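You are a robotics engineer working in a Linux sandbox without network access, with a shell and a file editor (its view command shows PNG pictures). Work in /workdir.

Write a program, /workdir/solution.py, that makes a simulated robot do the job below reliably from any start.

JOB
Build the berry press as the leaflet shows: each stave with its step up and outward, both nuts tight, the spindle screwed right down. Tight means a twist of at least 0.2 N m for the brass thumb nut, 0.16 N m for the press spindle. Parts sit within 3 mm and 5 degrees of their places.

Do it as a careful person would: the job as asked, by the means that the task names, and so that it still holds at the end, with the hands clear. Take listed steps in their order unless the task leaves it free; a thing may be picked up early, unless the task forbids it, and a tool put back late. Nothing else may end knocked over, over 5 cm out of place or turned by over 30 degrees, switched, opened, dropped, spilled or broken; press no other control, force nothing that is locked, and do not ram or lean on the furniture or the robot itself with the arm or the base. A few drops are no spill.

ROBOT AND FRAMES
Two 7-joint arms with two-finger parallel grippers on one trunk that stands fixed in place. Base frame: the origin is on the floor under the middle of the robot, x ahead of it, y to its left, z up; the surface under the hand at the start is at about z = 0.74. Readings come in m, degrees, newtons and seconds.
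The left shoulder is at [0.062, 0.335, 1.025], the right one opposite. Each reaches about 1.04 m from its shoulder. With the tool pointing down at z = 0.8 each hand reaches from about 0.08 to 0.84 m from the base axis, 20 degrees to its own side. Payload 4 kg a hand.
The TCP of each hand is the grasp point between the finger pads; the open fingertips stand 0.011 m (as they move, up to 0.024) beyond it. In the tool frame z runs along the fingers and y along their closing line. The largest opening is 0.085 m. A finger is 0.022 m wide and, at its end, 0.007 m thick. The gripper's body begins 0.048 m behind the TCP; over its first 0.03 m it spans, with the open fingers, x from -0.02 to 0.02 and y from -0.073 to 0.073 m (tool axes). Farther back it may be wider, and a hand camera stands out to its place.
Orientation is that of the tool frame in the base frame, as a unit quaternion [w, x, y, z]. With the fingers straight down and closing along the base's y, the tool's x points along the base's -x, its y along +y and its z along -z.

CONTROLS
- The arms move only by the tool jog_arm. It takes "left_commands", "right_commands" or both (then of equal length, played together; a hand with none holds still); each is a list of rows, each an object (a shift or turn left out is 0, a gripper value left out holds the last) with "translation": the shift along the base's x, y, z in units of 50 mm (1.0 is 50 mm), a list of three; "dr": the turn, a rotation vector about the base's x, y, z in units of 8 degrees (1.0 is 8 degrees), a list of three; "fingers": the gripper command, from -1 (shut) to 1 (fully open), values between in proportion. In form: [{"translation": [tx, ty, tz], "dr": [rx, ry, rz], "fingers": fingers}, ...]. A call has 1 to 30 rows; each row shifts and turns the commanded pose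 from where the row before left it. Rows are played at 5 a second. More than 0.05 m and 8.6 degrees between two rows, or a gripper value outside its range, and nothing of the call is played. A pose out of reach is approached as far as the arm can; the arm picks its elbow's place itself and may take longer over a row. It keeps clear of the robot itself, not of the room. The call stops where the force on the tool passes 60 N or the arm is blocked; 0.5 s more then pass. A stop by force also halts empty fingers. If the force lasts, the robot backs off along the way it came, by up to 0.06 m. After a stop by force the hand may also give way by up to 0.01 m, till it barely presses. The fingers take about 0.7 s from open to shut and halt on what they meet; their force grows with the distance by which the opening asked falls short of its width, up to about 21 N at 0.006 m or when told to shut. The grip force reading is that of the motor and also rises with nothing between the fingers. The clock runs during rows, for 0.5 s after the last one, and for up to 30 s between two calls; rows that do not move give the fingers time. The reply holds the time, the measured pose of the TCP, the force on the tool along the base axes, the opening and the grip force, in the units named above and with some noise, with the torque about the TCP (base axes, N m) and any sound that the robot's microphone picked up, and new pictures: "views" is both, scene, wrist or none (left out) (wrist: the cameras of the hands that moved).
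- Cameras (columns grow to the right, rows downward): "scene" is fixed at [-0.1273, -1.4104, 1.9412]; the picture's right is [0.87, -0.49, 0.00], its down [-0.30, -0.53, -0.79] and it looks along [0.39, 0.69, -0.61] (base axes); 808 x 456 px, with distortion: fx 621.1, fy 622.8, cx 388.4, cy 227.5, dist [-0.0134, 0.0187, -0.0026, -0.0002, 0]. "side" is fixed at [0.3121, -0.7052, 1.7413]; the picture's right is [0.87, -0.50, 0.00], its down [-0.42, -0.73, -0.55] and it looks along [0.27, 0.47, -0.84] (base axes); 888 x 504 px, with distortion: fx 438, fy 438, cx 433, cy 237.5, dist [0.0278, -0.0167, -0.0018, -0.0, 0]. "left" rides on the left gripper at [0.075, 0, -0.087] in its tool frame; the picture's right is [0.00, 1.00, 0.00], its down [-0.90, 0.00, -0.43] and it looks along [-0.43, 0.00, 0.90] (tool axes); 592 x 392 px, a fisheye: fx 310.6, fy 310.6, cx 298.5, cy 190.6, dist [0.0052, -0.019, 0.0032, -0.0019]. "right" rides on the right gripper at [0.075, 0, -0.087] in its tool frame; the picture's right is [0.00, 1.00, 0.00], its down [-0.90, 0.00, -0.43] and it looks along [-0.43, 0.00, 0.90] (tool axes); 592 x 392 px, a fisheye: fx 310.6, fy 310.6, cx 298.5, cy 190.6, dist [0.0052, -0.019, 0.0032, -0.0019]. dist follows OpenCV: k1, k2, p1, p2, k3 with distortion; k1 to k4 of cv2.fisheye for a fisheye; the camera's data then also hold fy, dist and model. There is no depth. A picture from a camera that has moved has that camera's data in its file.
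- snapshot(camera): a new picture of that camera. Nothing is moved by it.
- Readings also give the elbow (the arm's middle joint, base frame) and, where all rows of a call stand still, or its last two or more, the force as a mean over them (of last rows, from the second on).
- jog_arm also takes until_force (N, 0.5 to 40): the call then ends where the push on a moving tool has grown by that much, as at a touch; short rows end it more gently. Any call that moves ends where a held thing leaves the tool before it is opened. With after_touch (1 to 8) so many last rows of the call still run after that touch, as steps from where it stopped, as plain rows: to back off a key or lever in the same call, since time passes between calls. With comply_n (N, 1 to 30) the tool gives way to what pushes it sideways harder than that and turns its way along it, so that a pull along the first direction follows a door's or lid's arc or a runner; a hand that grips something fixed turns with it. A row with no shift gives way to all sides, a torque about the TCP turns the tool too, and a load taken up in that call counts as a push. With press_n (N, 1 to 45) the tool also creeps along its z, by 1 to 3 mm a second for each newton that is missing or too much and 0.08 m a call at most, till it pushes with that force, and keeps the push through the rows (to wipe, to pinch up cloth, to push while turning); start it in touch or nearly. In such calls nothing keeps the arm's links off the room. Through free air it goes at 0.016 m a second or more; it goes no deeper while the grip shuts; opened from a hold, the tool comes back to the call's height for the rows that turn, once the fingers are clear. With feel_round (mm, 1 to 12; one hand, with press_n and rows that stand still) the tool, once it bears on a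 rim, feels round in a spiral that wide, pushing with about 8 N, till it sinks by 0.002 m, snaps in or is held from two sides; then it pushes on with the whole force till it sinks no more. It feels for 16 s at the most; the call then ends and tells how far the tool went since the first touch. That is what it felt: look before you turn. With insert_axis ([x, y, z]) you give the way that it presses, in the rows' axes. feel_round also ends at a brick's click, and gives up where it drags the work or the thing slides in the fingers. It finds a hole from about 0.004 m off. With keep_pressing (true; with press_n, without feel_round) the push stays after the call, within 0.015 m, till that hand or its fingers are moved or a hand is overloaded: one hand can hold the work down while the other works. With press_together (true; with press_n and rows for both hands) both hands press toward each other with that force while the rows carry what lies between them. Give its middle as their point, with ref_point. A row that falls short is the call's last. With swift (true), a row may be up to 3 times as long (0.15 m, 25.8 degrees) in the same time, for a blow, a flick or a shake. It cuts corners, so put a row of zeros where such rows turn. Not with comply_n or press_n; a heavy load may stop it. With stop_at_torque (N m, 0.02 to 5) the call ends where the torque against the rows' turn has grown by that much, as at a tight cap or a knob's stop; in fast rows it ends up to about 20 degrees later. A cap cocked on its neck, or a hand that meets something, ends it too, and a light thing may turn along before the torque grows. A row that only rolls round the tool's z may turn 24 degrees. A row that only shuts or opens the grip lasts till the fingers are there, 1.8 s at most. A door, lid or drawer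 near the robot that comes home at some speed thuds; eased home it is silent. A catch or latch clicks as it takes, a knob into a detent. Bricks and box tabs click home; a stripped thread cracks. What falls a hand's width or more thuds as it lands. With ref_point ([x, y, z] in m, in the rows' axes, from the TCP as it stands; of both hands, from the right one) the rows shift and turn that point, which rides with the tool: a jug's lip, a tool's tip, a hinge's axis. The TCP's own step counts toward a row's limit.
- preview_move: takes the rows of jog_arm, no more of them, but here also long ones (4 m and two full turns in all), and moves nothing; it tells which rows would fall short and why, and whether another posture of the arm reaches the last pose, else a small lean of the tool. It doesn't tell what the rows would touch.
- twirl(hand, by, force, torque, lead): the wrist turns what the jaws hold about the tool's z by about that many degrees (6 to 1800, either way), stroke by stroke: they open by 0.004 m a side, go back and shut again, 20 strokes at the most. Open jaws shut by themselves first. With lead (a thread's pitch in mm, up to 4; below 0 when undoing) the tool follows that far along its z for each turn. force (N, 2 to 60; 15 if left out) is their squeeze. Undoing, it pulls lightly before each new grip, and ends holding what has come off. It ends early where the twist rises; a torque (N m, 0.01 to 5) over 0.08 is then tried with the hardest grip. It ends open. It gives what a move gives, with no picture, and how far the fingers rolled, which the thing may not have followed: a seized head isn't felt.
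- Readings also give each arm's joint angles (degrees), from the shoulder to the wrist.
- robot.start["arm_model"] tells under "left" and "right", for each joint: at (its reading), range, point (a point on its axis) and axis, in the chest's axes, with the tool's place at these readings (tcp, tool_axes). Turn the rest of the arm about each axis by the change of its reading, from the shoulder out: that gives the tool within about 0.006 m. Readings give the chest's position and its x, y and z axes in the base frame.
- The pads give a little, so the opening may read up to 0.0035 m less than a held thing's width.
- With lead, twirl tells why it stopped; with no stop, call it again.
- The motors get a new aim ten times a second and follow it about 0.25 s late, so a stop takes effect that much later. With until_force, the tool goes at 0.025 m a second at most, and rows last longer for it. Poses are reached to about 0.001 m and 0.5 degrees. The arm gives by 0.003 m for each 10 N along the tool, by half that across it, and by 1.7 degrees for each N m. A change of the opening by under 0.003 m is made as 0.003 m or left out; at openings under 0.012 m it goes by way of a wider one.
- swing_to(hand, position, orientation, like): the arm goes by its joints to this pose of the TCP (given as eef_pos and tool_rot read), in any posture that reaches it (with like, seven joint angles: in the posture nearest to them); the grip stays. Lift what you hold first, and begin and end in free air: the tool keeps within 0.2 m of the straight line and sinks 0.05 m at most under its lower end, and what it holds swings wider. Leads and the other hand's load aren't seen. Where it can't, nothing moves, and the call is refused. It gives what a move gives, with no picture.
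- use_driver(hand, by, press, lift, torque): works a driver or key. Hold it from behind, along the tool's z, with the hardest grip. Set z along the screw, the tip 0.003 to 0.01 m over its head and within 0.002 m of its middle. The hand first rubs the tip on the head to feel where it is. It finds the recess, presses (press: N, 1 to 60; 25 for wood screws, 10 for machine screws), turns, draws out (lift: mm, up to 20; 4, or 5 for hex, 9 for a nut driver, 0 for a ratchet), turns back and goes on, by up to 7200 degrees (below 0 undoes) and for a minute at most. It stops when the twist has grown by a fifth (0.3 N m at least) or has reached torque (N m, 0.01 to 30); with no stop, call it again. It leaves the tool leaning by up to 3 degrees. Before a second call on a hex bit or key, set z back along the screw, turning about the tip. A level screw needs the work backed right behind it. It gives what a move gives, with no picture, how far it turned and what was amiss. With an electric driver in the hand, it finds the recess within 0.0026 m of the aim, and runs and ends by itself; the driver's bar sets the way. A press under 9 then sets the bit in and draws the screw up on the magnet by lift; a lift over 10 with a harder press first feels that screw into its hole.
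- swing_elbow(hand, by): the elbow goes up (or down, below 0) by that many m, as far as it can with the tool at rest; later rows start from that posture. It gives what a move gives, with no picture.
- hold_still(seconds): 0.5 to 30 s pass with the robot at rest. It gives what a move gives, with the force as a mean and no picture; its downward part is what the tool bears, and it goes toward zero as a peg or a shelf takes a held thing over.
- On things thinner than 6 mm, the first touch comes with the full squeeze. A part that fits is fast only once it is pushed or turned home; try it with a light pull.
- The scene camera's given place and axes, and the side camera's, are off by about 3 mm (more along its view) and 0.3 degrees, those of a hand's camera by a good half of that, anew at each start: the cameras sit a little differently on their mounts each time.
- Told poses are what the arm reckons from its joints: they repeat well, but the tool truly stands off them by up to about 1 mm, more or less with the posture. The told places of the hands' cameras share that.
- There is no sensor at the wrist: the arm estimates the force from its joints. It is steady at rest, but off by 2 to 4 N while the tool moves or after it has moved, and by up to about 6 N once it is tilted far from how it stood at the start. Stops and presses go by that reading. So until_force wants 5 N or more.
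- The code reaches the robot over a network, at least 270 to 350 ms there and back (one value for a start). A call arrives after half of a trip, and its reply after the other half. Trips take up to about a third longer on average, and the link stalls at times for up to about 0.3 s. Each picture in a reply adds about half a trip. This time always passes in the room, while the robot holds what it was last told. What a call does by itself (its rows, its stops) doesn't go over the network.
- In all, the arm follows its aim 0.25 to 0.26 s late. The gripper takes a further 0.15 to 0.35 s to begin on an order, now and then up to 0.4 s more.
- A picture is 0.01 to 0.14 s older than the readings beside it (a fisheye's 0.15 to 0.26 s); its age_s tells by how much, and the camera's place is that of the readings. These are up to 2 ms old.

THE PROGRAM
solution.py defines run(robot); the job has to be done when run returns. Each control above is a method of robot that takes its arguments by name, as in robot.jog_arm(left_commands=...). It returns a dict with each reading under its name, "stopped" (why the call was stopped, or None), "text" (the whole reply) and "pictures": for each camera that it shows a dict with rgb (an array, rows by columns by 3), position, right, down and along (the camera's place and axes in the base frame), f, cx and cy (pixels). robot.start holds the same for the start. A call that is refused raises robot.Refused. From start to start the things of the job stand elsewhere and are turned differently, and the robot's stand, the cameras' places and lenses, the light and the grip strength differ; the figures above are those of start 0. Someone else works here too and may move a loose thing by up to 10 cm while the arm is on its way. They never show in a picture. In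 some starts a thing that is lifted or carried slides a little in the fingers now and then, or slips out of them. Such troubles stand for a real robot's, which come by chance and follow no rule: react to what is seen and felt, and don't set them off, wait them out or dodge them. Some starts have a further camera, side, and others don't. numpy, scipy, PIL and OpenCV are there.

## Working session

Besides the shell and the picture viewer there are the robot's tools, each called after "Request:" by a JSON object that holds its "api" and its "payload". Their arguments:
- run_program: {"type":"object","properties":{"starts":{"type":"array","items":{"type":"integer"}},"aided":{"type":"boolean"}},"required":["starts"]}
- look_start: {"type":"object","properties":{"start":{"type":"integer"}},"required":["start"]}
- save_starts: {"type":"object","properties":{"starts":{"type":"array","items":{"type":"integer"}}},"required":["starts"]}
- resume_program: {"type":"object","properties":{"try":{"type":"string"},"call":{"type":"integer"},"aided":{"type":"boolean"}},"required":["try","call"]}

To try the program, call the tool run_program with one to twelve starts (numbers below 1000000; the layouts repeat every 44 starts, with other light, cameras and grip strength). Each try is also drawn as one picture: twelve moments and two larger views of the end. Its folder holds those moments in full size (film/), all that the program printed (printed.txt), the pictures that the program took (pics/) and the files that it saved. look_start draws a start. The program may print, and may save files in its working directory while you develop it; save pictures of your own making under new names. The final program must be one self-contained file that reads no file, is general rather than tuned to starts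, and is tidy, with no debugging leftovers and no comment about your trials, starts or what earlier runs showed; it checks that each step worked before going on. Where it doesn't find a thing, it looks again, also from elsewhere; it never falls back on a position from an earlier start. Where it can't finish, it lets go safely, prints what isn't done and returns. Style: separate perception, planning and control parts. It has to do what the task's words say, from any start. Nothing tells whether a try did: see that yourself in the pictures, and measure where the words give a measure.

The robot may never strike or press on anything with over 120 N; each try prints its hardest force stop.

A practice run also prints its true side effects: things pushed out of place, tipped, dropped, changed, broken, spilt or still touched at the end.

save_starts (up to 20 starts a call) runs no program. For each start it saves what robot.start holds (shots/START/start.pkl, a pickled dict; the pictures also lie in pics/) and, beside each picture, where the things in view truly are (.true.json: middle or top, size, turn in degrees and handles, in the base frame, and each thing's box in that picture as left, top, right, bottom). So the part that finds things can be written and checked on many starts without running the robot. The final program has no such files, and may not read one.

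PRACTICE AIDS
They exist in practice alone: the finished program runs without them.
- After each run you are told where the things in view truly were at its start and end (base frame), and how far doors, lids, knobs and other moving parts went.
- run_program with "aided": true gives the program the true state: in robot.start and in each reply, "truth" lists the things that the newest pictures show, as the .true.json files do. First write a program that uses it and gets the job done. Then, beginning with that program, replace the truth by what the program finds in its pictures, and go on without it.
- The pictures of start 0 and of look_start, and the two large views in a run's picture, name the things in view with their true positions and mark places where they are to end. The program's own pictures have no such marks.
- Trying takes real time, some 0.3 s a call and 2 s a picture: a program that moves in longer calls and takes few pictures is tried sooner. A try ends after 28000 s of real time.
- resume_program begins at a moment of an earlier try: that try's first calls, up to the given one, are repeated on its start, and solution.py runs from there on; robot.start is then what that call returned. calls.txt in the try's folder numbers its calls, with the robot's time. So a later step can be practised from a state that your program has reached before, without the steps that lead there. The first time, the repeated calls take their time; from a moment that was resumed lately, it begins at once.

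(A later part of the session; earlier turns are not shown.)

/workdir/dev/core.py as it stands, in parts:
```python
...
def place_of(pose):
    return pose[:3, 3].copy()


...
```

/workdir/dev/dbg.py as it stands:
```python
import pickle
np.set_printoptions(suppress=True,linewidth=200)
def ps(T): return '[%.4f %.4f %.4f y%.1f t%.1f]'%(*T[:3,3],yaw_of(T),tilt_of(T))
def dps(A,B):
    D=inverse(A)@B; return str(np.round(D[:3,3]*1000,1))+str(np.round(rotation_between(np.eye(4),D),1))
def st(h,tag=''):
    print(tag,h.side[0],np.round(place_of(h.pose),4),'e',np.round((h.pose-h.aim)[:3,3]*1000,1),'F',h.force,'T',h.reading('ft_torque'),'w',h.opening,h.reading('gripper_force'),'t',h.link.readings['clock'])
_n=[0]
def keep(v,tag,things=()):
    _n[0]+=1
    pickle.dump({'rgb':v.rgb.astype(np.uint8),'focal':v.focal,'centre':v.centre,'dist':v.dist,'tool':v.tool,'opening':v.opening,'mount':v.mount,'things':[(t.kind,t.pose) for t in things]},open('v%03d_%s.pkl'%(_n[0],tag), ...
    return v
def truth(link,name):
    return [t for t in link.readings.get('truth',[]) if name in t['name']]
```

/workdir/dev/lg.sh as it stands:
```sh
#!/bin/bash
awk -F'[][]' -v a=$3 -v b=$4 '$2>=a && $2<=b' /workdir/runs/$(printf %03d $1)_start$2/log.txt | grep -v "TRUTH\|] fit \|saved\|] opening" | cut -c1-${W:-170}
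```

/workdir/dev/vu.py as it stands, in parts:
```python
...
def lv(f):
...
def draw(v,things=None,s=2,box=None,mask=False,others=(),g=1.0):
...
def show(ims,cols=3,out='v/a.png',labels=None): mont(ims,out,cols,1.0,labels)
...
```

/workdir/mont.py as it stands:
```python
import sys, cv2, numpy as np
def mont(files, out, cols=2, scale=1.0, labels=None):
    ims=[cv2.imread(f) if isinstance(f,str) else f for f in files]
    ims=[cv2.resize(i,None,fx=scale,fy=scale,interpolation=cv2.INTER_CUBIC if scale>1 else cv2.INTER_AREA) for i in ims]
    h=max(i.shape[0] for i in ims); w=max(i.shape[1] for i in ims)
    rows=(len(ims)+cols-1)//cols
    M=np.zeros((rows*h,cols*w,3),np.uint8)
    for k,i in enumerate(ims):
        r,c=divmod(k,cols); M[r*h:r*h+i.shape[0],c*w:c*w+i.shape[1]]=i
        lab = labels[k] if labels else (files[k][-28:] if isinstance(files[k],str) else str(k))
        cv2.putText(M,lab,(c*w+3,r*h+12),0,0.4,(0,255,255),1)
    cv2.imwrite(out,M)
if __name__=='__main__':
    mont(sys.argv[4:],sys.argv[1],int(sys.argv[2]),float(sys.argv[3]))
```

Request:
{"api": "run_program", "payload": {"starts": [59,61,63,64,67,72,75,88,91,92,66,71], "aided": true}}

```text
start 59: the program ran to its end; ended at 2084 s after 894 calls; force stops 0; side effects: none; picture: runs/068_start59/film.png
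truly, at the start (base frame, m): press base middle [0.631, 0.006, 0.836], turned -168.0 degrees; juice pan middle [0.691, 0.245, 0.755], turned -74.0 degrees; basket stave middle [0.674, -0.189, 0.792], turned -86.0 degrees; basket stave middle [0.677, -0.231, 0.792], turned -86.0 degrees; basket stave middle [0.68, -0.273, 0.792], turned -86.0 degrees; basket stave middle [0.683, -0.314, 0.792], turned -86.0 degrees; basket stave middle [0.687, -0.356, 0.792], turned -86.0 degrees; basket stave middle [0.726, -0.185, 0.792], turned -86.0 degrees; basket stave middle [0.729, -0.227, 0.792], turned -86.0 degrees; basket stave middle [0.732, -0.269, 0.792], turned -86.0 degrees; basket stave middle [0.735, -0.311, 0.792], turned -86.0 degrees; basket stave middle [0.738, -0.353, 0.792], turned -86.0 degrees; green hoop middle [0.773, 0.423, 0.748], turned 26.0 degrees; press stamp middle [0.53, 0.286, 0.788], turned -91.0 degrees; press post middle [0.462, 0.272, 0.802], turned 95.0 degrees; press post middle [0.514, 0.412, 0.802], turned -139.0 degrees
truly, at the end (base frame, m): press base middle [0.49, -0.021, 0.836], turned -97.0 degrees; juice pan middle [0.474, -0.019, 0.783], turned -97.0 degrees; basket stave middle [0.509, 0.019, 0.819], turned 155.0 degrees; basket stave middle [0.533, -0.027, 0.819], turned 83.0 degrees; basket stave middle [0.498, -0.064, 0.819], turned 10.0 degrees; basket stave middle [0.522, -0.051, 0.819], turned 47.0 degrees; basket stave middle [0.528, 0.0, 0.819], turned 119.0 degrees; basket stave middle [0.471, -0.06, 0.819], turned -26.0 degrees; basket stave middle [0.447, -0.015, 0.819], turned -97.0 degrees; basket stave middle [0.482, 0.022, 0.819], turned -169.0 degrees; basket stave middle [0.458, 0.01, 0.819], turned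 -133.0 degrees; basket stave middle [0.452, -0.042, 0.819], turned -62.0 degrees; green hoop middle [0.491, -0.02, 0.855], turned -99.0 degrees; press stamp middle [0.49, -0.021, 0.838], turned -132.0 degrees; press post middle [0.477, -0.119, 0.83], turned 1.0 degrees; press post middle [0.504, 0.079, 0.83], turned -175.0 degrees
The press is built.

start 61: the program ran to its end; ended at 2096 s after 873 calls; force stops 0; side effects: none; picture: runs/068_start61/film.png
truly, at the start (base frame, m): press base middle [0.591, -0.096, 0.836], turned 90.0 degrees; juice pan middle [0.633, 0.149, 0.755], turned -112.0 degrees; basket stave middle [0.584, -0.351, 0.792], turned -96.0 degrees; basket stave middle [0.579, -0.392, 0.792], turned -96.0 degrees; basket stave middle [0.575, -0.434, 0.792], turned -96.0 degrees; basket stave middle [0.57, -0.476, 0.792], turned -96.0 degrees; basket stave middle [0.565, -0.518, 0.792], turned -96.0 degrees; basket stave middle [0.636, -0.357, 0.792], turned -96.0 degrees; basket stave middle [0.631, -0.398, 0.792], turned -96.0 degrees; basket stave middle [0.626, -0.44, 0.792], turned -96.0 degrees; basket stave middle [0.622, -0.482, 0.792], turned -96.0 degrees; basket stave middle [0.617, -0.523, 0.792], turned -96.0 degrees; green hoop middle [0.706, 0.372, 0.748], turned -28.0 degrees; press stamp middle [0.409, 0.136, 0.788], turned 99.0 degrees; press post middle [0.363, -0.199, 0.802], turned -115.0 degrees; press post middle [0.468, 0.32, 0.802], turned -131.0 degrees
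truly, at the end (base frame, m): press base middle [0.48, -0.06, 0.836], turned 60.0 degrees; juice pan middle [0.494, -0.068, 0.783], turned 59.0 degrees; basket stave middle [0.462, -0.02, 0.819], turned -156.0 degrees; basket stave middle [0.489, -0.017, 0.819], turned 167.0 degrees; basket stave middle [0.442, -0.038, 0.819], turned -121.0 degrees; basket stave middle [0.436, -0.064, 0.819], turned -84.0 degrees; basket stave middle [0.447, -0.09, 0.819], turned -49.0 degrees; basket stave middle [0.497, -0.101, 0.819], turned 23.0 degrees; basket stave middle [0.47, -0.103, 0.819], turned -13.0 degrees; basket stave middle [0.518, -0.082, 0.819], turned 59.0 degrees; basket stave middle [0.524, -0.056, 0.819], turned 96.0 degrees; basket stave middle [0.513, -0.031, 0.819], turned 132.0 degrees; green hoop middle [0.479, -0.061, 0.855], turned -91.0 degrees; press stamp middle [0.48, -0.061, 0.838], turned 97.0 degrees; press post middle [0.531, 0.026, 0.83], turned -83.0 degrees; press post middle [0.429, -0.147, 0.83], turned 113.0 degrees
Trouble: the hoop is not seen where it was.
The press is built.

start 63: the program ran to its end; ended at 971 s after 408 calls; force stops 0; side effects: none; picture: runs/068_start63/film.png
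truly, at the start (base frame, m): press base middle [0.656, -0.017, 0.836], turned -89.0 degrees; juice pan middle [0.67, 0.22, 0.755], turned -95.0 degrees; basket stave middle [0.691, -0.205, 0.792], turned -107.0 degrees; basket stave middle [0.679, -0.246, 0.792], turned -107.0 degrees; basket stave middle [0.667, -0.286, 0.792], turned -107.0 degrees; basket stave middle [0.655, -0.326, 0.792], turned -107.0 degrees; basket stave middle [0.643, -0.366, 0.792], turned -107.0 degrees; basket stave middle [0.741, -0.22, 0.792], turned -107.0 degrees; basket stave middle [0.729, -0.261, 0.792], turned -107.0 degrees; basket stave middle [0.717, -0.301, 0.792], turned -107.0 degrees; basket stave middle [0.705, -0.341, 0.792], turned -107.0 degrees; basket stave middle [0.692, -0.381, 0.792], turned -107.0 degrees; green hoop middle [0.591, 0.374, 0.748], turned -15.0 degrees; press stamp middle [0.442, 0.304, 0.788], turned 75.0 degrees; press post middle [0.477, 0.14, 0.802], turned -161.0 degrees; press post middle [0.472, 0.423, 0.802], turned 123.0 degrees
truly, at the end (base frame, m): press base middle [0.481, 0.0, 0.836], turned -89.0 degrees; juice pan middle [0.596, -0.027, 0.775], turned -80.0 degrees; basket stave middle [0.691, -0.205, 0.792], turned -107.0 degrees; basket stave middle [0.679, -0.246, 0.792], turned -107.0 degrees; basket stave middle [0.667, -0.286, 0.792], turned -107.0 degrees; basket stave middle [0.655, -0.326, 0.792], turned -107.0 degrees; basket stave middle [0.643, -0.366, 0.792], turned -107.0 degrees; basket stave middle [0.741, -0.22, 0.792], turned -107.0 degrees; basket stave middle [0.729, -0.261, 0.792], turned -107.0 degrees; basket stave middle [0.717, -0.301, 0.792], turned -107.0 degrees; basket stave middle [0.705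, -0.341, 0.792], turned -107.0 degrees; basket stave middle [0.692, -0.381, 0.792], turned -107.0 degrees; green hoop middle [0.591, 0.374, 0.748], turned -15.0 degrees; press stamp middle [0.442, 0.304, 0.788], turned 75.0 degrees; press post middle [0.516, 0.214, 0.802], turned -129.0 degrees; press post middle [0.472, 0.423, 0.802], turned 123.0 degrees
Trouble: the left hand stopped in row 6 (left hand): the held thing left the tool; the commanded pose is now the measured one.
Trouble: the left hand stopped in row 13 (left hand): the held thing left the tool; the commanded pose is now the measured one.
Trouble: the pan is not seen where it was.
Trouble: the pan is not seen where it was.
Trouble: the pan is not seen where it was.
Trouble: the pan is not seen where it was.
Trouble: the pan is not seen where it was.
Trouble: the pan is not seen where it was.
Giving up, as it failed 8 times. Not done: the pan, checking the cameras, the stave in slot 4, the stave in slot 5, the stave in slot 6, the stave in slot 7, the stave in slot 8, the stave in slot 9, the stave in slot 10, the stave in slot 1, the stave in slot 2, the stave in slot 3, the hoop, centring the pan, the stamp, centring the stamp, post 1, post 2, the beam, starting nut 1, tightening nut 1, starting nut 2, tightening nut 2, starting the spindle, screwing the spindle down.

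start 64: the program ran to its end; ended at 2408 s after 1029 calls; force stops 0; side effects: none; picture: runs/068_start64/film.png
truly, at the start (base frame, m): press base middle [0.657, -0.047, 0.836], turned -91.0 degrees; juice pan middle [0.696, 0.168, 0.755], turned -86.0 degrees; basket stave middle [0.641, -0.22, 0.792], turned -93.0 degrees; basket stave middle [0.638, -0.262, 0.792], turned -93.0 degrees; basket stave middle [0.636, -0.304, 0.792], turned -93.0 degrees; basket stave middle [0.634, -0.346, 0.792], turned -93.0 degrees; basket stave middle [0.632, -0.388, 0.792], turned -93.0 degrees; basket stave middle [0.692, -0.223, 0.792], turned -93.0 degrees; basket stave middle [0.69, -0.265, 0.792], turned -93.0 degrees; basket stave middle [0.688, -0.307, 0.792], turned -93.0 degrees; basket stave middle [0.686, -0.349, 0.792], turned -93.0 degrees; basket stave middle [0.684, -0.391, 0.792], turned -93.0 degrees; green hoop middle [0.567, 0.388, 0.748], turned -133.0 degrees; press stamp middle [0.549, 0.188, 0.788], turned -109.0 degrees; press post middle [0.804, 0.047, 0.802], turned 97.0 degrees; press post middle [0.451, 0.271, 0.802], turned 124.0 degrees
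truly, at the end (base frame, m): press base middle [0.48, -0.021, 0.836], turned -91.0 degrees; juice pan middle [0.463, -0.021, 0.783], turned -91.0 degrees; basket stave middle [0.494, 0.02, 0.819], turned 160.0 degrees; basket stave middle [0.516, 0.004, 0.819], turned 125.0 degrees; basket stave middle [0.523, -0.022, 0.819], turned 89.0 degrees; basket stave middle [0.492, -0.063, 0.819], turned 17.0 degrees; basket stave middle [0.514, -0.047, 0.819], turned 53.0 degrees; basket stave middle [0.465, -0.062, 0.819], turned -19.0 degrees; basket stave middle [0.443, -0.045, 0.819], turned -56.0 degrees; basket stave middle [0.436, -0.019, 0.819], turned -91.0 degrees; basket stave middle [0.467, 0.021, 0.819], turned -164.0 degrees; basket stave middle [0.445, 0.006, 0.819], turned -128.0 degrees; green hoop middle [0.479, -0.022, 0.855], turned -163.0 degrees; press stamp middle [0.479, -0.021, 0.838], turned -109.0 degrees; press post middle [0.482, 0.079, 0.83], turned 91.0 degrees; press post middle [0.477, -0.121, 0.83], turned 6.0 degrees
Trouble: the left hand stopped in row 4 (left hand): the held thing left the tool; the commanded pose is now the measured one.
Trouble: the post 1 is not seen in the fingers.
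Trouble: the spindle has slipped out of the fingers.
Trouble: the fingers met something on the way to the spindle.
The press is built.

start 67: the program ran to its end; ended at 2073 s after 891 calls; force stops 0; side effects: none; picture: runs/068_start67/film.png
truly, at the start (base frame, m): press base middle [0.538, 0.042, 0.836], turned -92.0 degrees; juice pan middle [0.538, 0.284, 0.755], turned -82.0 degrees; basket stave middle [0.49, -0.188, 0.792], turned -75.0 degrees; basket stave middle [0.501, -0.228, 0.792], turned -75.0 degrees; basket stave middle [0.512, -0.269, 0.792], turned -75.0 degrees; basket stave middle [0.523, -0.309, 0.792], turned -75.0 degrees; basket stave middle [0.534, -0.35, 0.792], turned -75.0 degrees; basket stave middle [0.54, -0.174, 0.792], turned -75.0 degrees; basket stave middle [0.551, -0.215, 0.792], turned -75.0 degrees; basket stave middle [0.562, -0.255, 0.792], turned -75.0 degrees; basket stave middle [0.573, -0.296, 0.792], turned -75.0 degrees; basket stave middle [0.584, -0.336, 0.792], turned -75.0 degrees; green hoop middle [0.45, 0.453, 0.748], turned 134.0 degrees; press stamp middle [0.313, 0.339, 0.788], turned -70.0 degrees; press post middle [0.387, 0.222, 0.802], turned 151.0 degrees; press post middle [0.599, 0.408, 0.802], turned 81.0 degrees
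truly, at the end (base frame, m): press base middle [0.451, 0.021, 0.836], turned -91.0 degrees; juice pan middle [0.435, 0.021, 0.783], turned -92.0 degrees; basket stave middle [0.486, -0.006, 0.819], turned 52.0 degrees; basket stave middle [0.464, -0.021, 0.819], turned 16.0 degrees; basket stave middle [0.495, 0.02, 0.819], turned 88.0 degrees; basket stave middle [0.487, 0.046, 0.819], turned 124.0 degrees; basket stave middle [0.466, 0.062, 0.819], turned 160.0 degrees; basket stave middle [0.416, 0.047, 0.819], turned -128.0 degrees; basket stave middle [0.439, 0.063, 0.819], turned -164.0 degrees; basket stave middle [0.407, 0.022, 0.819], turned -92.0 degrees; basket stave middle [0.414, -0.004, 0.819], turned -56.0 degrees; basket stave middle [0.436, -0.021, 0.819], turned -20.0 degrees; green hoop middle [0.451, 0.021, 0.855], turned 78.0 degrees; press stamp middle [0.451, 0.021, 0.838], turned -100.0 degrees; press post middle [0.449, -0.079, 0.83], turned 124.0 degrees; press post middle [0.454, 0.121, 0.83], turned 42.0 degrees
The press is built.

start 72: the program ran to its end; ended at 2444 s after 1060 calls; force stops 0; side effects: none; picture: runs/068_start72/film.png
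truly, at the start (base frame, m): press base middle [0.56, 0.053, 0.836], turned -79.0 degrees; juice pan middle [0.556, 0.304, 0.755], turned 95.0 degrees; basket stave middle [0.591, -0.173, 0.792], turned -87.0 degrees; basket stave middle [0.594, -0.215, 0.792], turned -87.0 degrees; basket stave middle [0.596, -0.257, 0.792], turned -87.0 degrees; basket stave middle [0.599, -0.299, 0.792], turned -87.0 degrees; basket stave middle [0.601, -0.341, 0.792], turned -87.0 degrees; basket stave middle [0.643, -0.17, 0.792], turned -87.0 degrees; basket stave middle [0.646, -0.212, 0.792], turned -87.0 degrees; basket stave middle [0.648, -0.254, 0.792], turned -87.0 degrees; basket stave middle [0.651, -0.296, 0.792], turned -87.0 degrees; basket stave middle [0.653, -0.338, 0.792], turned -87.0 degrees; green hoop middle [0.518, 0.462, 0.748], turned -74.0 degrees; press stamp middle [0.364, 0.336, 0.788], turned -91.0 degrees; press post middle [0.619, 0.505, 0.802], turned 90.0 degrees; press post middle [0.429, 0.255, 0.802], turned -61.0 degrees
truly, at the end (base frame, m): press base middle [0.473, 0.015, 0.836], turned -79.0 degrees; juice pan middle [0.456, 0.011, 0.783], turned -79.0 degrees; basket stave middle [0.478, 0.058, 0.819], turned 173.0 degrees; basket stave middle [0.502, 0.046, 0.819], turned 138.0 degrees; basket stave middle [0.515, 0.023, 0.819], turned 101.0 degrees; basket stave middle [0.493, -0.024, 0.819], turned 29.0 degrees; basket stave middle [0.512, -0.004, 0.819], turned 64.0 degrees; basket stave middle [0.467, -0.029, 0.819], turned -7.0 degrees; basket stave middle [0.442, -0.017, 0.819], turned -43.0 degrees; basket stave middle [0.429, 0.007, 0.819], turned -80.0 degrees; basket stave middle [0.451, 0.053, 0.819], turned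 -152.0 degrees; basket stave middle [0.433, 0.034, 0.819], turned -115.0 degrees; green hoop middle [0.471, 0.014, 0.855], turned -128.0 degrees; press stamp middle [0.472, 0.015, 0.838], turned -143.0 degrees; press post middle [0.455, 0.112, 0.83], turned 49.0 degrees; press post middle [0.491, -0.083, 0.83], turned -150.0 degrees
Trouble: the fingers met something on the way to the beam.
Trouble: the left hand stopped in row 3 (left hand): the held thing left the tool; the commanded pose is now the measured one.
Trouble: the left hand stopped in row 3 (left hand): the held thing left the tool; the commanded pose is now the measured one.
The press is built.

start 75: the program ran to its end; ended at 679 s after 296 calls; force stops 0; side effects: none; picture: runs/068_start75/film.png
truly, at the start (base frame, m): press base middle [0.566, 0.01, 0.836], turned -89.0 degrees; juice pan middle [0.405, 0.399, 0.755], turned -148.0 degrees; basket stave middle [0.552, -0.196, 0.792], turned -83.0 degrees; basket stave middle [0.557, -0.238, 0.792], turned -83.0 degrees; basket stave middle [0.562, -0.28, 0.792], turned -83.0 degrees; basket stave middle [0.567, -0.322, 0.792], turned -83.0 degrees; basket stave middle [0.572, -0.363, 0.792], turned -83.0 degrees; basket stave middle [0.604, -0.19, 0.792], turned -83.0 degrees; basket stave middle [0.609, -0.232, 0.792], turned -83.0 degrees; basket stave middle [0.613, -0.274, 0.792], turned -83.0 degrees; basket stave middle [0.618, -0.316, 0.792], turned -83.0 degrees; basket stave middle [0.623, -0.357, 0.792], turned -83.0 degrees; green hoop middle [0.667, 0.373, 0.748], turned 85.0 degrees; press stamp middle [0.363, 0.011, 0.788], turned 100.0 degrees; press post middle [0.559, 0.227, 0.802], turned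 -153.0 degrees; press post middle [0.396, 0.139, 0.802], turned -92.0 degrees
truly, at the end (base frame, m): press base middle [0.566, 0.01, 0.836], turned -89.0 degrees; juice pan middle [0.405, 0.399, 0.755], turned -148.0 degrees; basket stave middle [0.552, -0.196, 0.792], turned -83.0 degrees; basket stave middle [0.557, -0.238, 0.792], turned -83.0 degrees; basket stave middle [0.562, -0.28, 0.792], turned -83.0 degrees; basket stave middle [0.567, -0.322, 0.792], turned -83.0 degrees; basket stave middle [0.572, -0.363, 0.792], turned -83.0 degrees; basket stave middle [0.604, -0.19, 0.792], turned -83.0 degrees; basket stave middle [0.609, -0.232, 0.792], turned -83.0 degrees; basket stave middle [0.613, -0.274, 0.792], turned -83.0 degrees; basket stave middle [0.618, -0.316, 0.792], turned -83.0 degrees; basket stave middle [0.623, -0.357, 0.792], turned -83.0 degrees; green hoop middle [0.667, 0.373, 0.748], turned 85.0 degrees; press stamp middle [0.363, 0.011, 0.788], turned 100.0 degrees; press post middle [0.559, 0.227, 0.802], turned -153.0 degrees; press post middle [0.396, 0.139, 0.802], turned -92.0 degrees
Trouble: the pan's holes were not seen well enough.
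Trouble: the pan's holes were not seen well enough.
Trouble: the pan's holes were not seen well enough.
Trouble: the pan's holes were not seen well enough.
Trouble: the pan's holes were not seen well enough.
Trouble: the pan's holes were not seen well enough.
Trouble: the pan's holes were not seen well enough.
Trouble: the pan's holes were not seen well enough.
Giving up, as it failed 8 times. Not done: finding the parts, placing the base, the pan, checking the cameras, the stave in slot 4, the stave in slot 5, the stave in slot 6, the stave in slot 7, the stave in slot 8, the stave in slot 9, the stave in slot 10, the stave in slot 1, the stave in slot 2, the stave in slot 3, the hoop, centring the pan, the stamp, centring the stamp, post 1, post 2, the beam, starting nut 1, tightening nut 1, starting nut 2, tightening nut 2, starting the spindle, screwing the spindle down.

start 88: the program ran to its end; ended at 2163 s after 896 calls; force stops 0; side effects: none; picture: runs/068_start88/film.png
truly, at the start (base frame, m): press base middle [0.694, -0.103, 0.836], turned -90.0 degrees; juice pan middle [0.614, 0.151, 0.755], turned -87.0 degrees; basket stave middle [0.602, -0.279, 0.792], turned -90.0 degrees; basket stave middle [0.602, -0.321, 0.792], turned -90.0 degrees; basket stave middle [0.602, -0.363, 0.792], turned -90.0 degrees; basket stave middle [0.603, -0.405, 0.792], turned -90.0 degrees; basket stave middle [0.603, -0.447, 0.792], turned -90.0 degrees; basket stave middle [0.654, -0.278, 0.792], turned -90.0 degrees; basket stave middle [0.654, -0.32, 0.792], turned -90.0 degrees; basket stave middle [0.654, -0.362, 0.792], turned -90.0 degrees; basket stave middle [0.655, -0.404, 0.792], turned -90.0 degrees; basket stave middle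 [0.655, -0.446, 0.792], turned -90.0 degrees; green hoop middle [0.887, 0.25, 0.748], turned -174.0 degrees; press stamp middle [0.466, 0.092, 0.788], turned 159.0 degrees; press post middle [0.462, -0.045, 0.802], turned -164.0 degrees; press post middle [0.452, 0.263, 0.802], turned 46.0 degrees
truly, at the end (base frame, m): press base middle [0.481, -0.04, 0.836], turned -91.0 degrees; juice pan middle [0.465, -0.039, 0.783], turned -91.0 degrees; basket stave middle [0.525, -0.041, 0.819], turned 89.0 degrees; basket stave middle [0.494, -0.081, 0.819], turned 17.0 degrees; basket stave middle [0.516, -0.066, 0.819], turned 53.0 degrees; basket stave middle [0.516, -0.014, 0.819], turned 125.0 degrees; basket stave middle [0.495, 0.002, 0.819], turned 161.0 degrees; basket stave middle [0.437, -0.039, 0.819], turned -90.0 degrees; basket stave middle [0.467, 0.002, 0.819], turned -162.0 degrees; basket stave middle [0.445, -0.014, 0.819], turned -127.0 degrees; basket stave middle [0.445, -0.065, 0.819], turned -54.0 degrees; basket stave middle [0.467, -0.081, 0.819], turned -18.0 degrees; green hoop middle [0.482, -0.039, 0.855], turned 93.0 degrees; press stamp middle [0.482, -0.04, 0.838], turned 153.0 degrees; press post middle [0.48, -0.14, 0.83], turned -172.0 degrees; press post middle [0.481, 0.06, 0.83], turned 11.0 degrees
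Trouble: the right hand falls short of its aim.
The press is built.

start 91: the program ran to its end; ended at 2099 s after 903 calls; force stops 0; side effects: none; picture: runs/068_start91/film.png
truly, at the start (base frame, m): press base middle [0.681, -0.037, 0.836], turned -89.0 degrees; juice pan middle [0.691, 0.207, 0.755], turned -94.0 degrees; basket stave middle [0.727, -0.24, 0.792], turned -120.0 degrees; basket stave middle [0.705, -0.276, 0.792], turned -120.0 degrees; basket stave middle [0.684, -0.313, 0.792], turned -120.0 degrees; basket stave middle [0.663, -0.349, 0.792], turned -120.0 degrees; basket stave middle [0.642, -0.385, 0.792], turned -120.0 degrees; basket stave middle [0.772, -0.267, 0.792], turned -120.0 degrees; basket stave middle [0.75, -0.303, 0.792], turned -120.0 degrees; basket stave middle [0.729, -0.339, 0.792], turned -120.0 degrees; basket stave middle [0.708, -0.375, 0.792], turned -120.0 degrees; basket stave middle [0.686, -0.411, 0.792], turned -120.0 degrees; green hoop middle [0.738, 0.393, 0.748], turned -81.0 degrees; press stamp middle [0.455, 0.146, 0.788], turned 3.0 degrees; press post middle [0.499, 0.349, 0.802], turned 20.0 degrees; press post middle [0.563, 0.166, 0.802], turned 78.0 degrees
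truly, at the end (base frame, m): press base middle [0.48, 0.001, 0.836], turned -89.0 degrees; juice pan middle [0.463, 0.0, 0.783], turned -89.0 degrees; basket stave middle [0.436, 0.0, 0.819], turned -89.0 degrees; basket stave middle [0.493, 0.043, 0.819], turned 163.0 degrees; basket stave middle [0.523, 0.002, 0.819], turned 91.0 degrees; basket stave middle [0.516, -0.024, 0.819], turned 54.0 degrees; basket stave middle [0.494, -0.041, 0.819], turned 18.0 degrees; basket stave middle [0.467, -0.042, 0.819], turned -18.0 degrees; basket stave middle [0.444, -0.025, 0.819], turned -53.0 degrees; basket stave middle [0.444, 0.026, 0.819], turned -125.0 degrees; basket stave middle [0.466, 0.042, 0.819], turned -161.0 degrees; basket stave middle [0.515, 0.026, 0.819], turned 127.0 degrees; green hoop middle [0.48, 0.0, 0.855], turned -80.0 degrees; press stamp middle [0.481, 0.001, 0.838], turned 0.0 degrees; press post middle [0.481, -0.099, 0.83], turned -16.0 degrees; press post middle [0.479, 0.101, 0.83], turned 46.0 degrees
The press is built.

start 92: the program ran to its end; ended at 2243 s after 951 calls; force stops 0; side effects: none; picture: runs/068_start92/film.png
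truly, at the start (base frame, m): press base middle [0.571, -0.156, 0.836], turned -6.0 degrees; juice pan middle [0.595, 0.104, 0.755], turned -142.0 degrees; basket stave middle [0.566, -0.338, 0.792], turned -83.0 degrees; basket stave middle [0.572, -0.379, 0.792], turned -83.0 degrees; basket stave middle [0.577, -0.421, 0.792], turned -83.0 degrees; basket stave middle [0.582, -0.463, 0.792], turned -83.0 degrees; basket stave middle [0.588, -0.504, 0.792], turned -83.0 degrees; basket stave middle [0.618, -0.331, 0.792], turned -83.0 degrees; basket stave middle [0.623, -0.373, 0.792], turned -83.0 degrees; basket stave middle [0.629, -0.414, 0.792], turned -83.0 degrees; basket stave middle [0.634, -0.456, 0.792], turned -83.0 degrees; basket stave middle [0.639, -0.497, 0.792], turned -83.0 degrees; green hoop middle [0.534, 0.313, 0.748], turned 41.0 degrees; press stamp middle [0.367, 0.056, 0.788], turned 119.0 degrees; press post middle [0.356, 0.212, 0.802], turned 100.0 degrees; press post middle [0.397, 0.272, 0.802], turned -153.0 degrees
truly, at the end (base frame, m): press base middle [0.44, -0.08, 0.836], turned 23.0 degrees; juice pan middle [0.447, -0.094, 0.783], turned 23.0 degrees; basket stave middle [0.473, -0.05, 0.819], turned 131.0 degrees; basket stave middle [0.45, -0.036, 0.819], turned 167.0 degrees; basket stave middle [0.424, -0.039, 0.819], turned -157.0 degrees; basket stave middle [0.403, -0.057, 0.819], turned -120.0 degrees; basket stave middle [0.397, -0.083, 0.819], turned -84.0 degrees; basket stave middle [0.407, -0.108, 0.819], turned -49.0 degrees; basket stave middle [0.431, -0.122, 0.819], turned -13.0 degrees; basket stave middle [0.458, -0.119, 0.819], turned 23.0 degrees; basket stave middle [0.478, -0.102, 0.819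], turned 59.0 degrees; basket stave middle [0.485, -0.075, 0.819], turned 95.0 degrees; green hoop middle [0.442, -0.079, 0.855], turned 10.0 degrees; press stamp middle [0.44, -0.079, 0.838], turned 109.0 degrees; press post middle [0.532, -0.04, 0.83], turned 151.0 degrees; press post middle [0.348, -0.119, 0.83], turned 50.0 degrees
Trouble: the right hand falls short of its aim.
The press is built.

start 66: the program ran to its end; ended at 2343 s after 1047 calls; force stops 0; side effects: none; picture: runs/068_start66/film.png
truly, at the start (base frame, m): press base middle [0.729, -0.16, 0.836], turned 83.0 degrees; juice pan middle [0.664, 0.117, 0.755], turned -88.0 degrees; basket stave middle [0.74, -0.368, 0.792], turned -110.0 degrees; basket stave middle [0.726, -0.407, 0.792], turned -110.0 degrees; basket stave middle [0.712, -0.447, 0.792], turned -110.0 degrees; basket stave middle [0.698, -0.487, 0.792], turned -110.0 degrees; basket stave middle [0.684, -0.526, 0.792], turned -110.0 degrees; basket stave middle [0.789, -0.386, 0.792], turned -110.0 degrees; basket stave middle [0.775, -0.425, 0.792], turned -110.0 degrees; basket stave middle [0.761, -0.465, 0.792], turned -110.0 degrees; basket stave middle [0.747, -0.504, 0.792], turned -110.0 degrees; basket stave middle [0.733, -0.544, 0.792], turned -110.0 degrees; green hoop middle [0.799, 0.299, 0.748], turned 124.0 degrees; press stamp middle [0.562, 0.283, 0.788], turned 40.0 degrees; press post middle [0.589, 0.003, 0.802], turned 50.0 degrees; press post middle [0.518, 0.107, 0.802], turned 54.0 degrees
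truly, at the end (base frame, m): press base middle [0.54, -0.02, 0.836], turned 83.0 degrees; juice pan middle [0.556, -0.022, 0.783], turned 84.0 degrees; basket stave middle [0.522, -0.061, 0.819], turned -25.0 degrees; basket stave middle [0.502, -0.042, 0.819], turned -60.0 degrees; basket stave middle [0.496, -0.015, 0.819], turned -96.0 degrees; basket stave middle [0.508, 0.009, 0.819], turned -132.0 degrees; basket stave middle [0.532, 0.023, 0.819], turned -168.0 degrees; basket stave middle [0.559, 0.02, 0.819], turned 156.0 degrees; basket stave middle [0.579, 0.001, 0.819], turned 120.0 degrees; basket stave middle [0.584, -0.026, 0.819], turned 84.0 degrees; basket stave middle [0.573, -0.05, 0.819], turned 48.0 degrees; basket stave middle [0.549, -0.063, 0.819], turned 12.0 degrees; green hoop middle [0.541, -0.021, 0.855], turned 177.0 degrees; press stamp middle [0.54, -0.02, 0.838], turned 0.0 degrees; press post middle [0.528, -0.12, 0.83], turned -29.0 degrees; press post middle [0.551, 0.079, 0.83], turned 76.0 degrees
Trouble: the hands with the base stopped in row 30 (left hand): the held thing left the tool; the commanded pose is now the measured one.
The press is built.

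start 71: the program ran to its end; ended at 2761 s after 1172 calls; force stops 0; side effects: none; picture: runs/068_start71/film.png
truly, at the start (base frame, m): press base middle [0.7, -0.124, 0.836], turned 93.0 degrees; juice pan middle [0.675, 0.122, 0.755], turned -93.0 degrees; basket stave middle [0.719, -0.328, 0.792], turned -117.0 degrees; basket stave middle [0.699, -0.366, 0.792], turned -117.0 degrees; basket stave middle [0.68, -0.403, 0.792], turned -117.0 degrees; basket stave middle [0.661, -0.44, 0.792], turned -117.0 degrees; basket stave middle [0.641, -0.478, 0.792], turned -117.0 degrees; basket stave middle [0.765, -0.352, 0.792], turned -117.0 degrees; basket stave middle [0.745, -0.39, 0.792], turned -117.0 degrees; basket stave middle [0.726, -0.427, 0.792], turned -117.0 degrees; basket stave middle [0.707, -0.464, 0.792], turned -117.0 degrees; basket stave middle [0.687, -0.502, 0.792], turned -117.0 degrees; green hoop middle [0.803, 0.332, 0.748], turned -55.0 degrees; press stamp middle [0.474, 0.233, 0.788], turned -94.0 degrees; press post middle [0.466, 0.052, 0.802], turned -30.0 degrees; press post middle [0.536, 0.379, 0.802], turned -168.0 degrees
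truly, at the end (base frame, m): press base middle [0.482, 0.0, 0.836], turned 92.0 degrees; juice pan middle [0.499, 0.003, 0.783], turned 91.0 degrees; basket stave middle [0.497, -0.038, 0.82], turned 19.0 degrees; basket stave middle [0.448, -0.024, 0.82], turned -52.0 degrees; basket stave middle [0.438, 0.002, 0.819], turned -88.0 degrees; basket stave middle [0.447, 0.028, 0.819], turned -124.0 degrees; basket stave middle [0.468, 0.043, 0.82], turned -161.0 degrees; basket stave middle [0.495, 0.044, 0.82], turned 163.0 degrees; basket stave middle [0.518, 0.029, 0.819], turned 127.0 degrees; basket stave middle [0.527, 0.004, 0.819], turned 92.0 degrees; basket stave middle [0.519, -0.022, 0.819], turned 55.0 degrees; basket stave middle [0.47, -0.039, 0.82], turned -17.0 degrees; green hoop middle [0.483, 0.005, 0.855], turned -179.0 degrees; press stamp middle [0.482, 0.003, 0.838], turned -98.0 degrees; press post middle [0.479, 0.1, 0.83], turned -47.0 degrees; press post middle [0.485, -0.1, 0.83], turned 10.0 degrees
Trouble: the hands with the base stopped in row 11 (right hand): the held thing left the tool; the commanded pose is now the measured one.
Trouble: the left hand stopped in row 7 (left hand): the held thing left the tool; the commanded pose is now the measured one.
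Trouble: the post 2 does not go all the way down.
Trouble: the left hand stopped in row 5 (left hand): the held thing left the tool; the commanded pose is now the measured one.
The press is built.
```

```bash
cd /workdir; dev/lg.sh 68 75 0 90; grep -h SHORT runs/068*/log.txt | cut -c1-600; sed -n '/^def fit_holes/,$p' src/c_vision.py
```

```text
[0] == step 0 finding the parts
[28] survey base[0.5674 0.0130 0.7400 y-179.5 t0.0] leaflet[0.7439 -0.1035 0.7400 y17.0 t0.0] rack[0.5892 -0.2749 0.7400 y-173.3 t0.0] pan[0.4145 0.3863 0.7400 y91.1 t0.0
[37] TROUBLE the pan's holes were not seen well enough < go find_parts calibrate calibrate_mount calibrate_mount
[38] touch [0. 0. 0.] False went 0.0 [0.4159 0.3681 0.9185 y94.2 t179.9] [-0.1  1.5  2.8]
[40] touch [0. 0. 0.] False went 0.1 [0.2401 -0.5003 1.0798 y-45.0 t179.6] [-0.8  1.8  0.5]
[64] survey  MISSING []
[65] == step 0 finding the parts
[73] TROUBLE the pan's holes were not seen well enough < go find_parts calibrate calibrate_mount calibrate_mount
[74] touch [0. 0. 0.] False went 0.0 [0.4158 0.3677 0.9194 y94.1 t179.8] [1.8 0.9 1.3]
[76] touch [0. 0. 0.] False went 0.0 [0.2401 -0.4994 1.0797 y-45.0 t179.5] [ 0.  -0.3  0. ]
[177] SHORT [0.4546 -0.0313 0.8702 y-18.1 t150.3] want [0.2400 -0.5000 1.0800 y-45.0 t180.0] [-83.2, -63.8, -94.5, 106.2, -57.7, 50.2, -15.6] [  54.   32.    0.  108.   47.   40. -109.] 'clock: 418.2\nleft_eef_pos: [0.2398, 0.4997, 1.0793]\nleft_tool_rot: [-0.002, 0.924, 0.382, -0.002]\nleft_wrist_force: [0.0, -0.9, -1.3]\nleft_ft_torque: [0.15, -0.15, -0.02]\nleft_grip_width: 0.0317\nleft_gripper_force: 0.1\nleft_joint angles: [-15.7, -10.0, 22.5, 108.6, 4.1, 80.8, -7.7]\nleft_elbow: [-0.0'
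[181] SHORT [0.4546 -0.0314 0.8702 y-18.1 t150.3] want [0.2400 -0.5000 1.0800 y-45.0 t180.0] [-83.2, -63.8, -94.5, 106.2, -57.7, 50.2, -15.6] [  54.   32.    0.  108.   47.   40. -109.] 'clock: 422.7\nleft_eef_pos: [0.2398, 0.4997, 1.0793]\nleft_tool_rot: [-0.002, 0.924, 0.382, -0.002]\nleft_wrist_force: [0.0, -0.9, -1.3]\nleft_ft_torque: [0.16, -0.14, -0.01]\nleft_grip_width: 0.0317\nleft_gripper_force: 0.1\nleft_joint angles: [-15.7, -10.0, 22.5, 108.6, 4.1, 80.8, -7.7]\nleft_elbow: [-0.0'
[580] SHORT [0.3435 -0.5992 0.9212 y-63.8 t179.9] want [0.3260 -0.6900 0.8159 y-90.0 t180.0] [-175.6, -50.0, -89.5, 106.3, -51.2, 80.0, 34.9] [-44.  20.   0. 108.  -0.  52. -20.] 'clock: 1200.7\nleft_eef_pos: [0.2386, 0.4995, 1.0787]\nleft_tool_rot: [0.0, 0.924, 0.384, -0.002]\nleft_wrist_force: [0.5, -2.1, 0.8]\nleft_ft_torque: [0.38, 0.04, 0.05]\nleft_grip_width: 0.0396\nleft_gripper_force: 0.0\nleft_joint angles: [-8.0, -10.9, 28.7, 109.0, 5.4, 80.9, -9.8]\nleft_elbow: [-0.0169, 0'
def fit_holes(pan, views, freedom, others=(), radii=(3, 2), pivot=None):
    return fit_pose(pan, views, freedom, lambda t, v, r: spot_marks(t, v, others, r, PAN_HOLES, 0.003), radii, pivot)


def search_holes(pan, view):
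    """The pan, shifted by up to 15 mm and turned by up to 24 degrees so that its holes fall on dark spots."""
    depth = np.clip(spot_map(view, 0.003, place_of(pan.pose)), -0.05, 0.08) * view.free
    span = np.arange(-0.015, 0.0151, 0.00075)
    shifts = np.stack(np.meshgrid(span, span, [0]), axis=-1).reshape(-1, 1, 3)
    turns = np.arange(-24, 25, 2)
    scores = np.array([view.sample(depth, view.project(apply(pan.pose, shifts + apply(frame(yaw=turn), PAN_HOLES)))).sum(axis=1)
                       for turn in turns])
    turn, shift = np.unravel_index(scores.argmax(), scores.shape)
    return pan.at(pan.pose @ frame(shifts[shift, 0], turns[turn]))


def calibrate_mount(views, pan, others):
    """The camera's true seat on the hand, from views of the pan's holes with the hand turned."""
    seen = []
    for view in views:
        fit = fit_holes(search_holes(pan, view), [view], (0.004, 0.004, 0.002, 0, 0, 3), others)
        if fit.good(0.7, 40):
            points = apply(fit.pose, PAN_HOLES)
            shown = view.shows(points + 0.0005 * UP, [pan.at(fit.pose), *others])
            seen.append((view, PAN_HOLES[shown], find_spots(view, points[shown], 0.003, 2)[0]))
            pan = pan.at(frame((*fit.pose[:2, 3], pan.pose[2, 3]), yaw_of(fit.pose)))
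    if len(seen) < 3:
        raise Trouble("the pan's holes were not seen well enough")
    spread = np.array([0.002, 0.002, 0.003, 0.2, 0.2, 0.2])

    def pan_pose(x):
        return pan.pose @ frame((x[6] * 0.001, x[7] * 0.001, 0), x[8])

    def misses(x):
        mount = nudge(x[:6] * spread)
        return np.concatenate([(view.project(apply(pan_pose(x), holes), view.tool @ CAMERA @ mount) - pixels).ravel()
                               for view, holes, pixels in seen] + [0.7 * x[:6]])

    best = least_squares(misses, least_squares(misses, np.zeros(9)).x, loss="soft_l1", f_scale=0.5).x
    return nudge(best[:6] * spread), pan_pose(best)
```

```bash
cd /workdir/dev; cat vu.py | head -60; cat > /tmp/e3.py <<'EOF'
from vu import *
d='runs/068_start75'
fs=sorted(glob.glob(d+'/v*.pkl'))
print([os.path.basename(f) for f in fs[:16]])
vs=[lv(f) for f in fs[:13]]
pan=[t for t in vs[-1].things if t.kind=='pan'][0]
ims=[draw(v,[],2,(place_of(pan.pose),100,75)) for v in vs[:4]]+[draw(v,[pan],1.5,(place_of(pan.pose),133,100)) for v in vs[10:12]]
show(ims,3)
EOF
PYTHONPATH=$PYTHONPATH:. python3 /tmp/e3.py
```

```text
import sys; sys.path.insert(0,'/workdir/dev'); sys.path.insert(0,'/workdir')
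from core import *
import core, glob, pickle, json, os
from mont import mont
exec(open('/workdir/dev/dbg.py').read())
def lv(f):
    d=pickle.load(open(f,'rb'))
    if 'reading' in d:
        r=d['reading']; side=min(('left','right'),key=lambda s:np.linalg.norm(np.array(r[s+'_eef_pos'])-d['position']))
        w,x,y,z=r[side+'_tool_rot']; T=frame(r[side+'_eef_pos']); T[:3,:3]=Rotation.from_quat([x,y,z,w]).as_matrix()
        return View(d,T[:3,3],r[side+'_grip_width'])
    v=View.__new__(View); v.__dict__.update(d); v.rgb=v.rgb.astype(np.float32); v._free=None
    if 'told' in d: v.tool[:3,:3]=d['told'][:3,:3]@CAMERA[:3,:3].T
    v.things=[Thing(k,p) for k,p in d['things'] if k in SHAPES]; v.name=f
    for k,val in getattr(View,'DEFAULTS',{}).items(): v.__dict__.setdefault(k,val)
    return v
def sv(s,side):
    r=pickle.load(open(f'/workdir/shots/{s}/start.pkl','rb'))
    w,x,y,z=r[side+'_tool_rot']; T=frame(r[side+'_eef_pos']); T[:3,:3]=Rotation.from_quat([x,y,z,w]).as_matrix()
    return View(r['pictures'][side],T[:3,3],r[side+'_grip_width'])
def draw(v,things=None,s=2,box=None,mask=False,others=(),g=1.0):
    things=getattr(v,'things',[]) if things is None else things
    im=(255*(v.rgb[:,:,::-1]/255)**g).astype(np.uint8)
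    im=cv2.resize(im,None,fx=s,fy=s,interpolation=cv2.INTER_CUBIC)
    if mask:
        m=cv2.resize(v.free,None,fx=s,fy=s)>0.5; e=m^cv2.erode(m.astype(np.uint8),np.ones((3,3))).astype(bool); im[e]=(255,255,0)
    for t in things:
        P,_=visible_outline(t,v,others)
        if t.kind=='pan': P=np.vstack([P,apply(t.pose,PAN_HOLES)])
        for u in (v.project(P)+0.5)*s-0.5: cv2.circle(im,(int(round(u[0]*8)),int(round(u[1]*8))),5,(255,0,255),-1,cv2.LINE_AA,3)
    if box is not None:
        if np.ndim(box[0])==1:
            c=v.project(np.array(box[0])); w=box[1]; h=box[2] if len(box)>2 else w; box=(c[0]-w,c[1]-h,c[0]+w,c[1]+h)
        x0,y0=int(box[0]*s),int(box[1]*s); W,H=int((box[2]-box[0])*s),int((box[3]-box[1])*s); B=1500
        im=cv2.copyMakeBorder(im,B,B,B,B,0)[y0+B:y0+B+H,x0+B:x0+B+W]
    return im
def show(ims,cols=3,out='v/a.png',labels=None): mont(ims,out,cols,1.0,labels)
def ortho(v,pose,half,res,z=0.0,hy=None):
    hy=half if hy is None else hy
    xs=np.arange(-half,half,res)+res/2; ys=np.arange(-hy,hy,res)+res/2
    X,Y=np.meshgrid(xs,-ys); P=apply(pose,np.stack([X,Y,np.full_like(X,z)],-1))
    u=v.project(P).astype(np.float32)
    return cv2.remap(v.rgb[:,:,::-1].astype(np.uint8),u,None,cv2.INTER_CUBIC)
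def grid(im,half,res,step=0.01,hy=None):
    im=im.copy(); hy=half if hy is None else hy
    for x in np.arange(-int(half/step),int(half/step)+1)*step:
        for y in np.arange(-int(hy/step),int(hy/step)+1)*step:
            cv2.circle(im,(int(round(((x+half)/res-0.5)*8)),int(round(((hy-y)/res-0.5)*8))),8,(255,0,255) if (x or y) else (0,0,255),-1,cv2.LINE_AA,3)
    return im
def fl(run,pat): return sorted(glob.glob(f'/workdir/runs/{run:03d}_*/v*{pat}*.pkl'))
os.chdir('/workdir')
def survey(s,run=None):
    d=sorted(glob.glob(f'/workdir/runs/{run or "03[89]"}_start{s}'))[-1]
    return [lv(f) for f in sorted(glob.glob(d+'/v*.pkl'))[:8]]
STARTS=[0,7,3,8,11,15,20,22,27,30,1,2,4,6]
def mosaic(vs,things=(),res=0.003,table=None):
    xs=np.arange(1.05,0.2,-res); ys=np.arange(0.8,-0.9,-res)
    X,Y=np.meshgrid(xs,ys,indexing='ij'); P=np.stack([X,Y,np.full_like(X,0.755)],-1)
    best=np.zeros(X.shape); im=np.zeros(X.shape+(3,))
    for v in vs:
['v007_l.pkl', 'v009_l.pkl', 'v011_l.pkl', 'v013_l.pkl', 'v015_l.pkl', 'v020_r.pkl', 'v022_r.pkl', 'v024_r.pkl', 'v026_r.pkl', 'v028_r.pkl', 'v033_l.pkl', 'v035_l.pkl', 'v037_l.pkl', 'v043_l.pkl', 'v045_l.pkl', 'v047_l.pkl']
```

View /workdir/v/a.png

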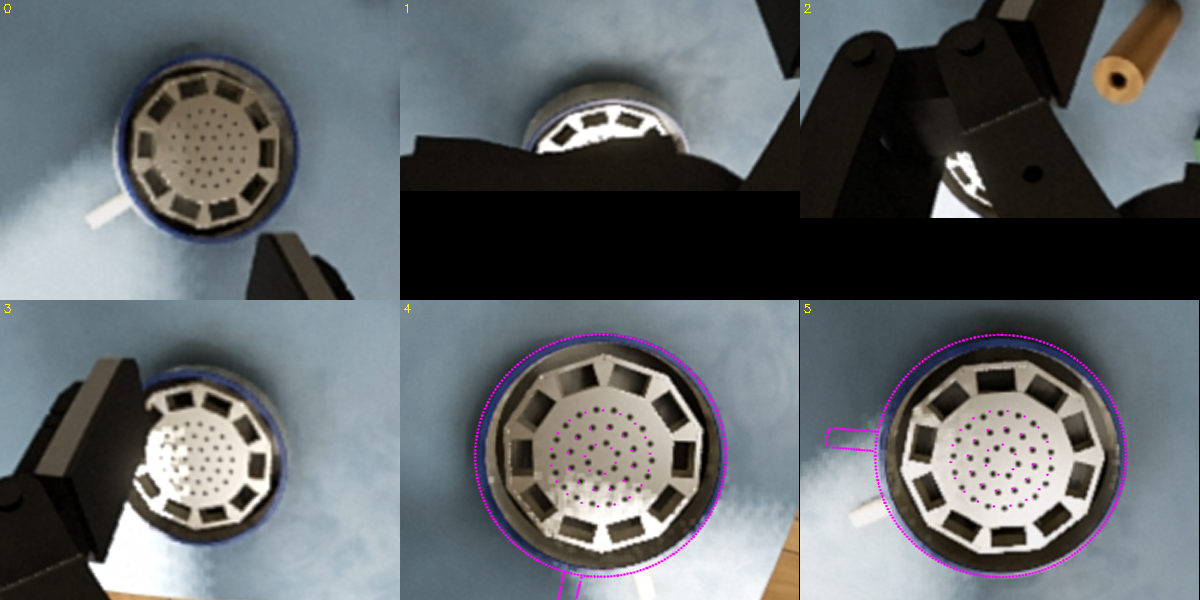

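```bash
cd /workdir; dev/lg.sh 68 63 100 260 | grep -v "settle\|touch"; grep TRUTH runs/068_start63/log.txt | grep -o "^\[[0-9]*\]\|('juice pan[^)]*)" | paste - - | head -12
```

```text
[101] locate base 1 [0.  0.3 0. ][ 0.   0.  -0.1] 0.81 554 <measure
[122] == step 2 the pan
[127] locate base 2 [-0.8  0.2  0. ][0.  0.  0.1] 0.85 910 <measure
[130] locate pan 1 [1. 2. 0.][ 0.   0.  -0.2] 1.00 72 <measure
[136] grip pan left miss [-0.3  0.4 -0. ] [0.6840 0.2186 0.7728 y12.6 t150.0] lean30
[139] locate_held pan 1 [-0.5 -0.  -0.3][ 0.3  0.2 -0.1] 1.00 72 <measure_load
[140] STOP jog_arm stopped in row 6 (left hand): the held thing left the tool; the commanded pose is now the measured one
[140] TROUBLE the left hand stopped in row 6 (left hand): the held thing left the tool; the commanded pose is now the measured one < seat <lambda> line_up travel move
[167] survey pan[0.6756 0.1300 0.7400 y176.7 t0.0] MISSING []
[168] == step 2 the pan
[174] locate base 2 [0.3 0.1 0. ][0. 0. 0.] 0.77 912 <measure
[177] locate pan 1 [-1.6 -0.8  0. ][0.  0.  1.2] 1.00 72 <measure
[179] grip pan left miss [-0.2 -0.4 -0.7] [0.6751 0.1300 0.7729 y15.8 t150.0] lean30
[182] locate_held pan 1 [ 0.1  0.1 -0.2][ 0.2 -0.1  0.1] 1.00 72 <measure_load
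[183] STOP jog_arm stopped in row 13 (left hand): the held thing left the tool; the commanded pose is now the measured one
[183] TROUBLE the left hand stopped in row 13 (left hand): the held thing left the tool; the commanded pose is now the measured one < seat <lambda> line_up travel move
[211] survey pan[0.6091 -0.0280 0.7400 y122.1 t0.0] MISSING []
[212] == step 2 the pan
[217] locate base 2 [-0.8 -1.5  0. ][0.  0.  0.3] 0.78 909 <measure
[220] locate pan 1 [-0.2 -6.9  0. ][0.  0.  9.2] 0.29 72 <measure
[220] TROUBLE the pan is not seen where it was < insert obtain take reach_for measure
[248] survey pan[0.6107 -0.0310 0.7400 y120.6 t0.0] MISSING []
[249] == step 2 the pan
[254] locate base 2 [0.1 0.  0. ][ 0.  0. -0.] 0.78 909 <measure
[257] locate pan 1 [-4.9 -6.6  0. ][ 0.   0.  12.9] 0.28 72 <measure
[257] TROUBLE the pan is not seen where it was < insert obtain take reach_for measure
[55]	('juice pan', [0.67, 0.22, 0.755], -95.0, 0)
[122]	('juice pan', [0.67, 0.22, 0.755], -95.0, 0)
[168]	('juice pan', [0.661, 0.131, 0.755], -92.0, 0)
[212]	('juice pan', [0.596, -0.027, 0.775], -80.0, 15)
[249]	('juice pan', [0.596, -0.027, 0.775], -80.0, 15)
[284]	('juice pan', [0.596, -0.027, 0.775], -80.0, 15)
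[323]	('juice pan', [0.596, -0.027, 0.775], -80.0, 15)
[359]	('juice pan', [0.596, -0.027, 0.775], -80.0, 15)
[395]	('juice pan', [0.596, -0.027, 0.775], -80.0, 15)
```

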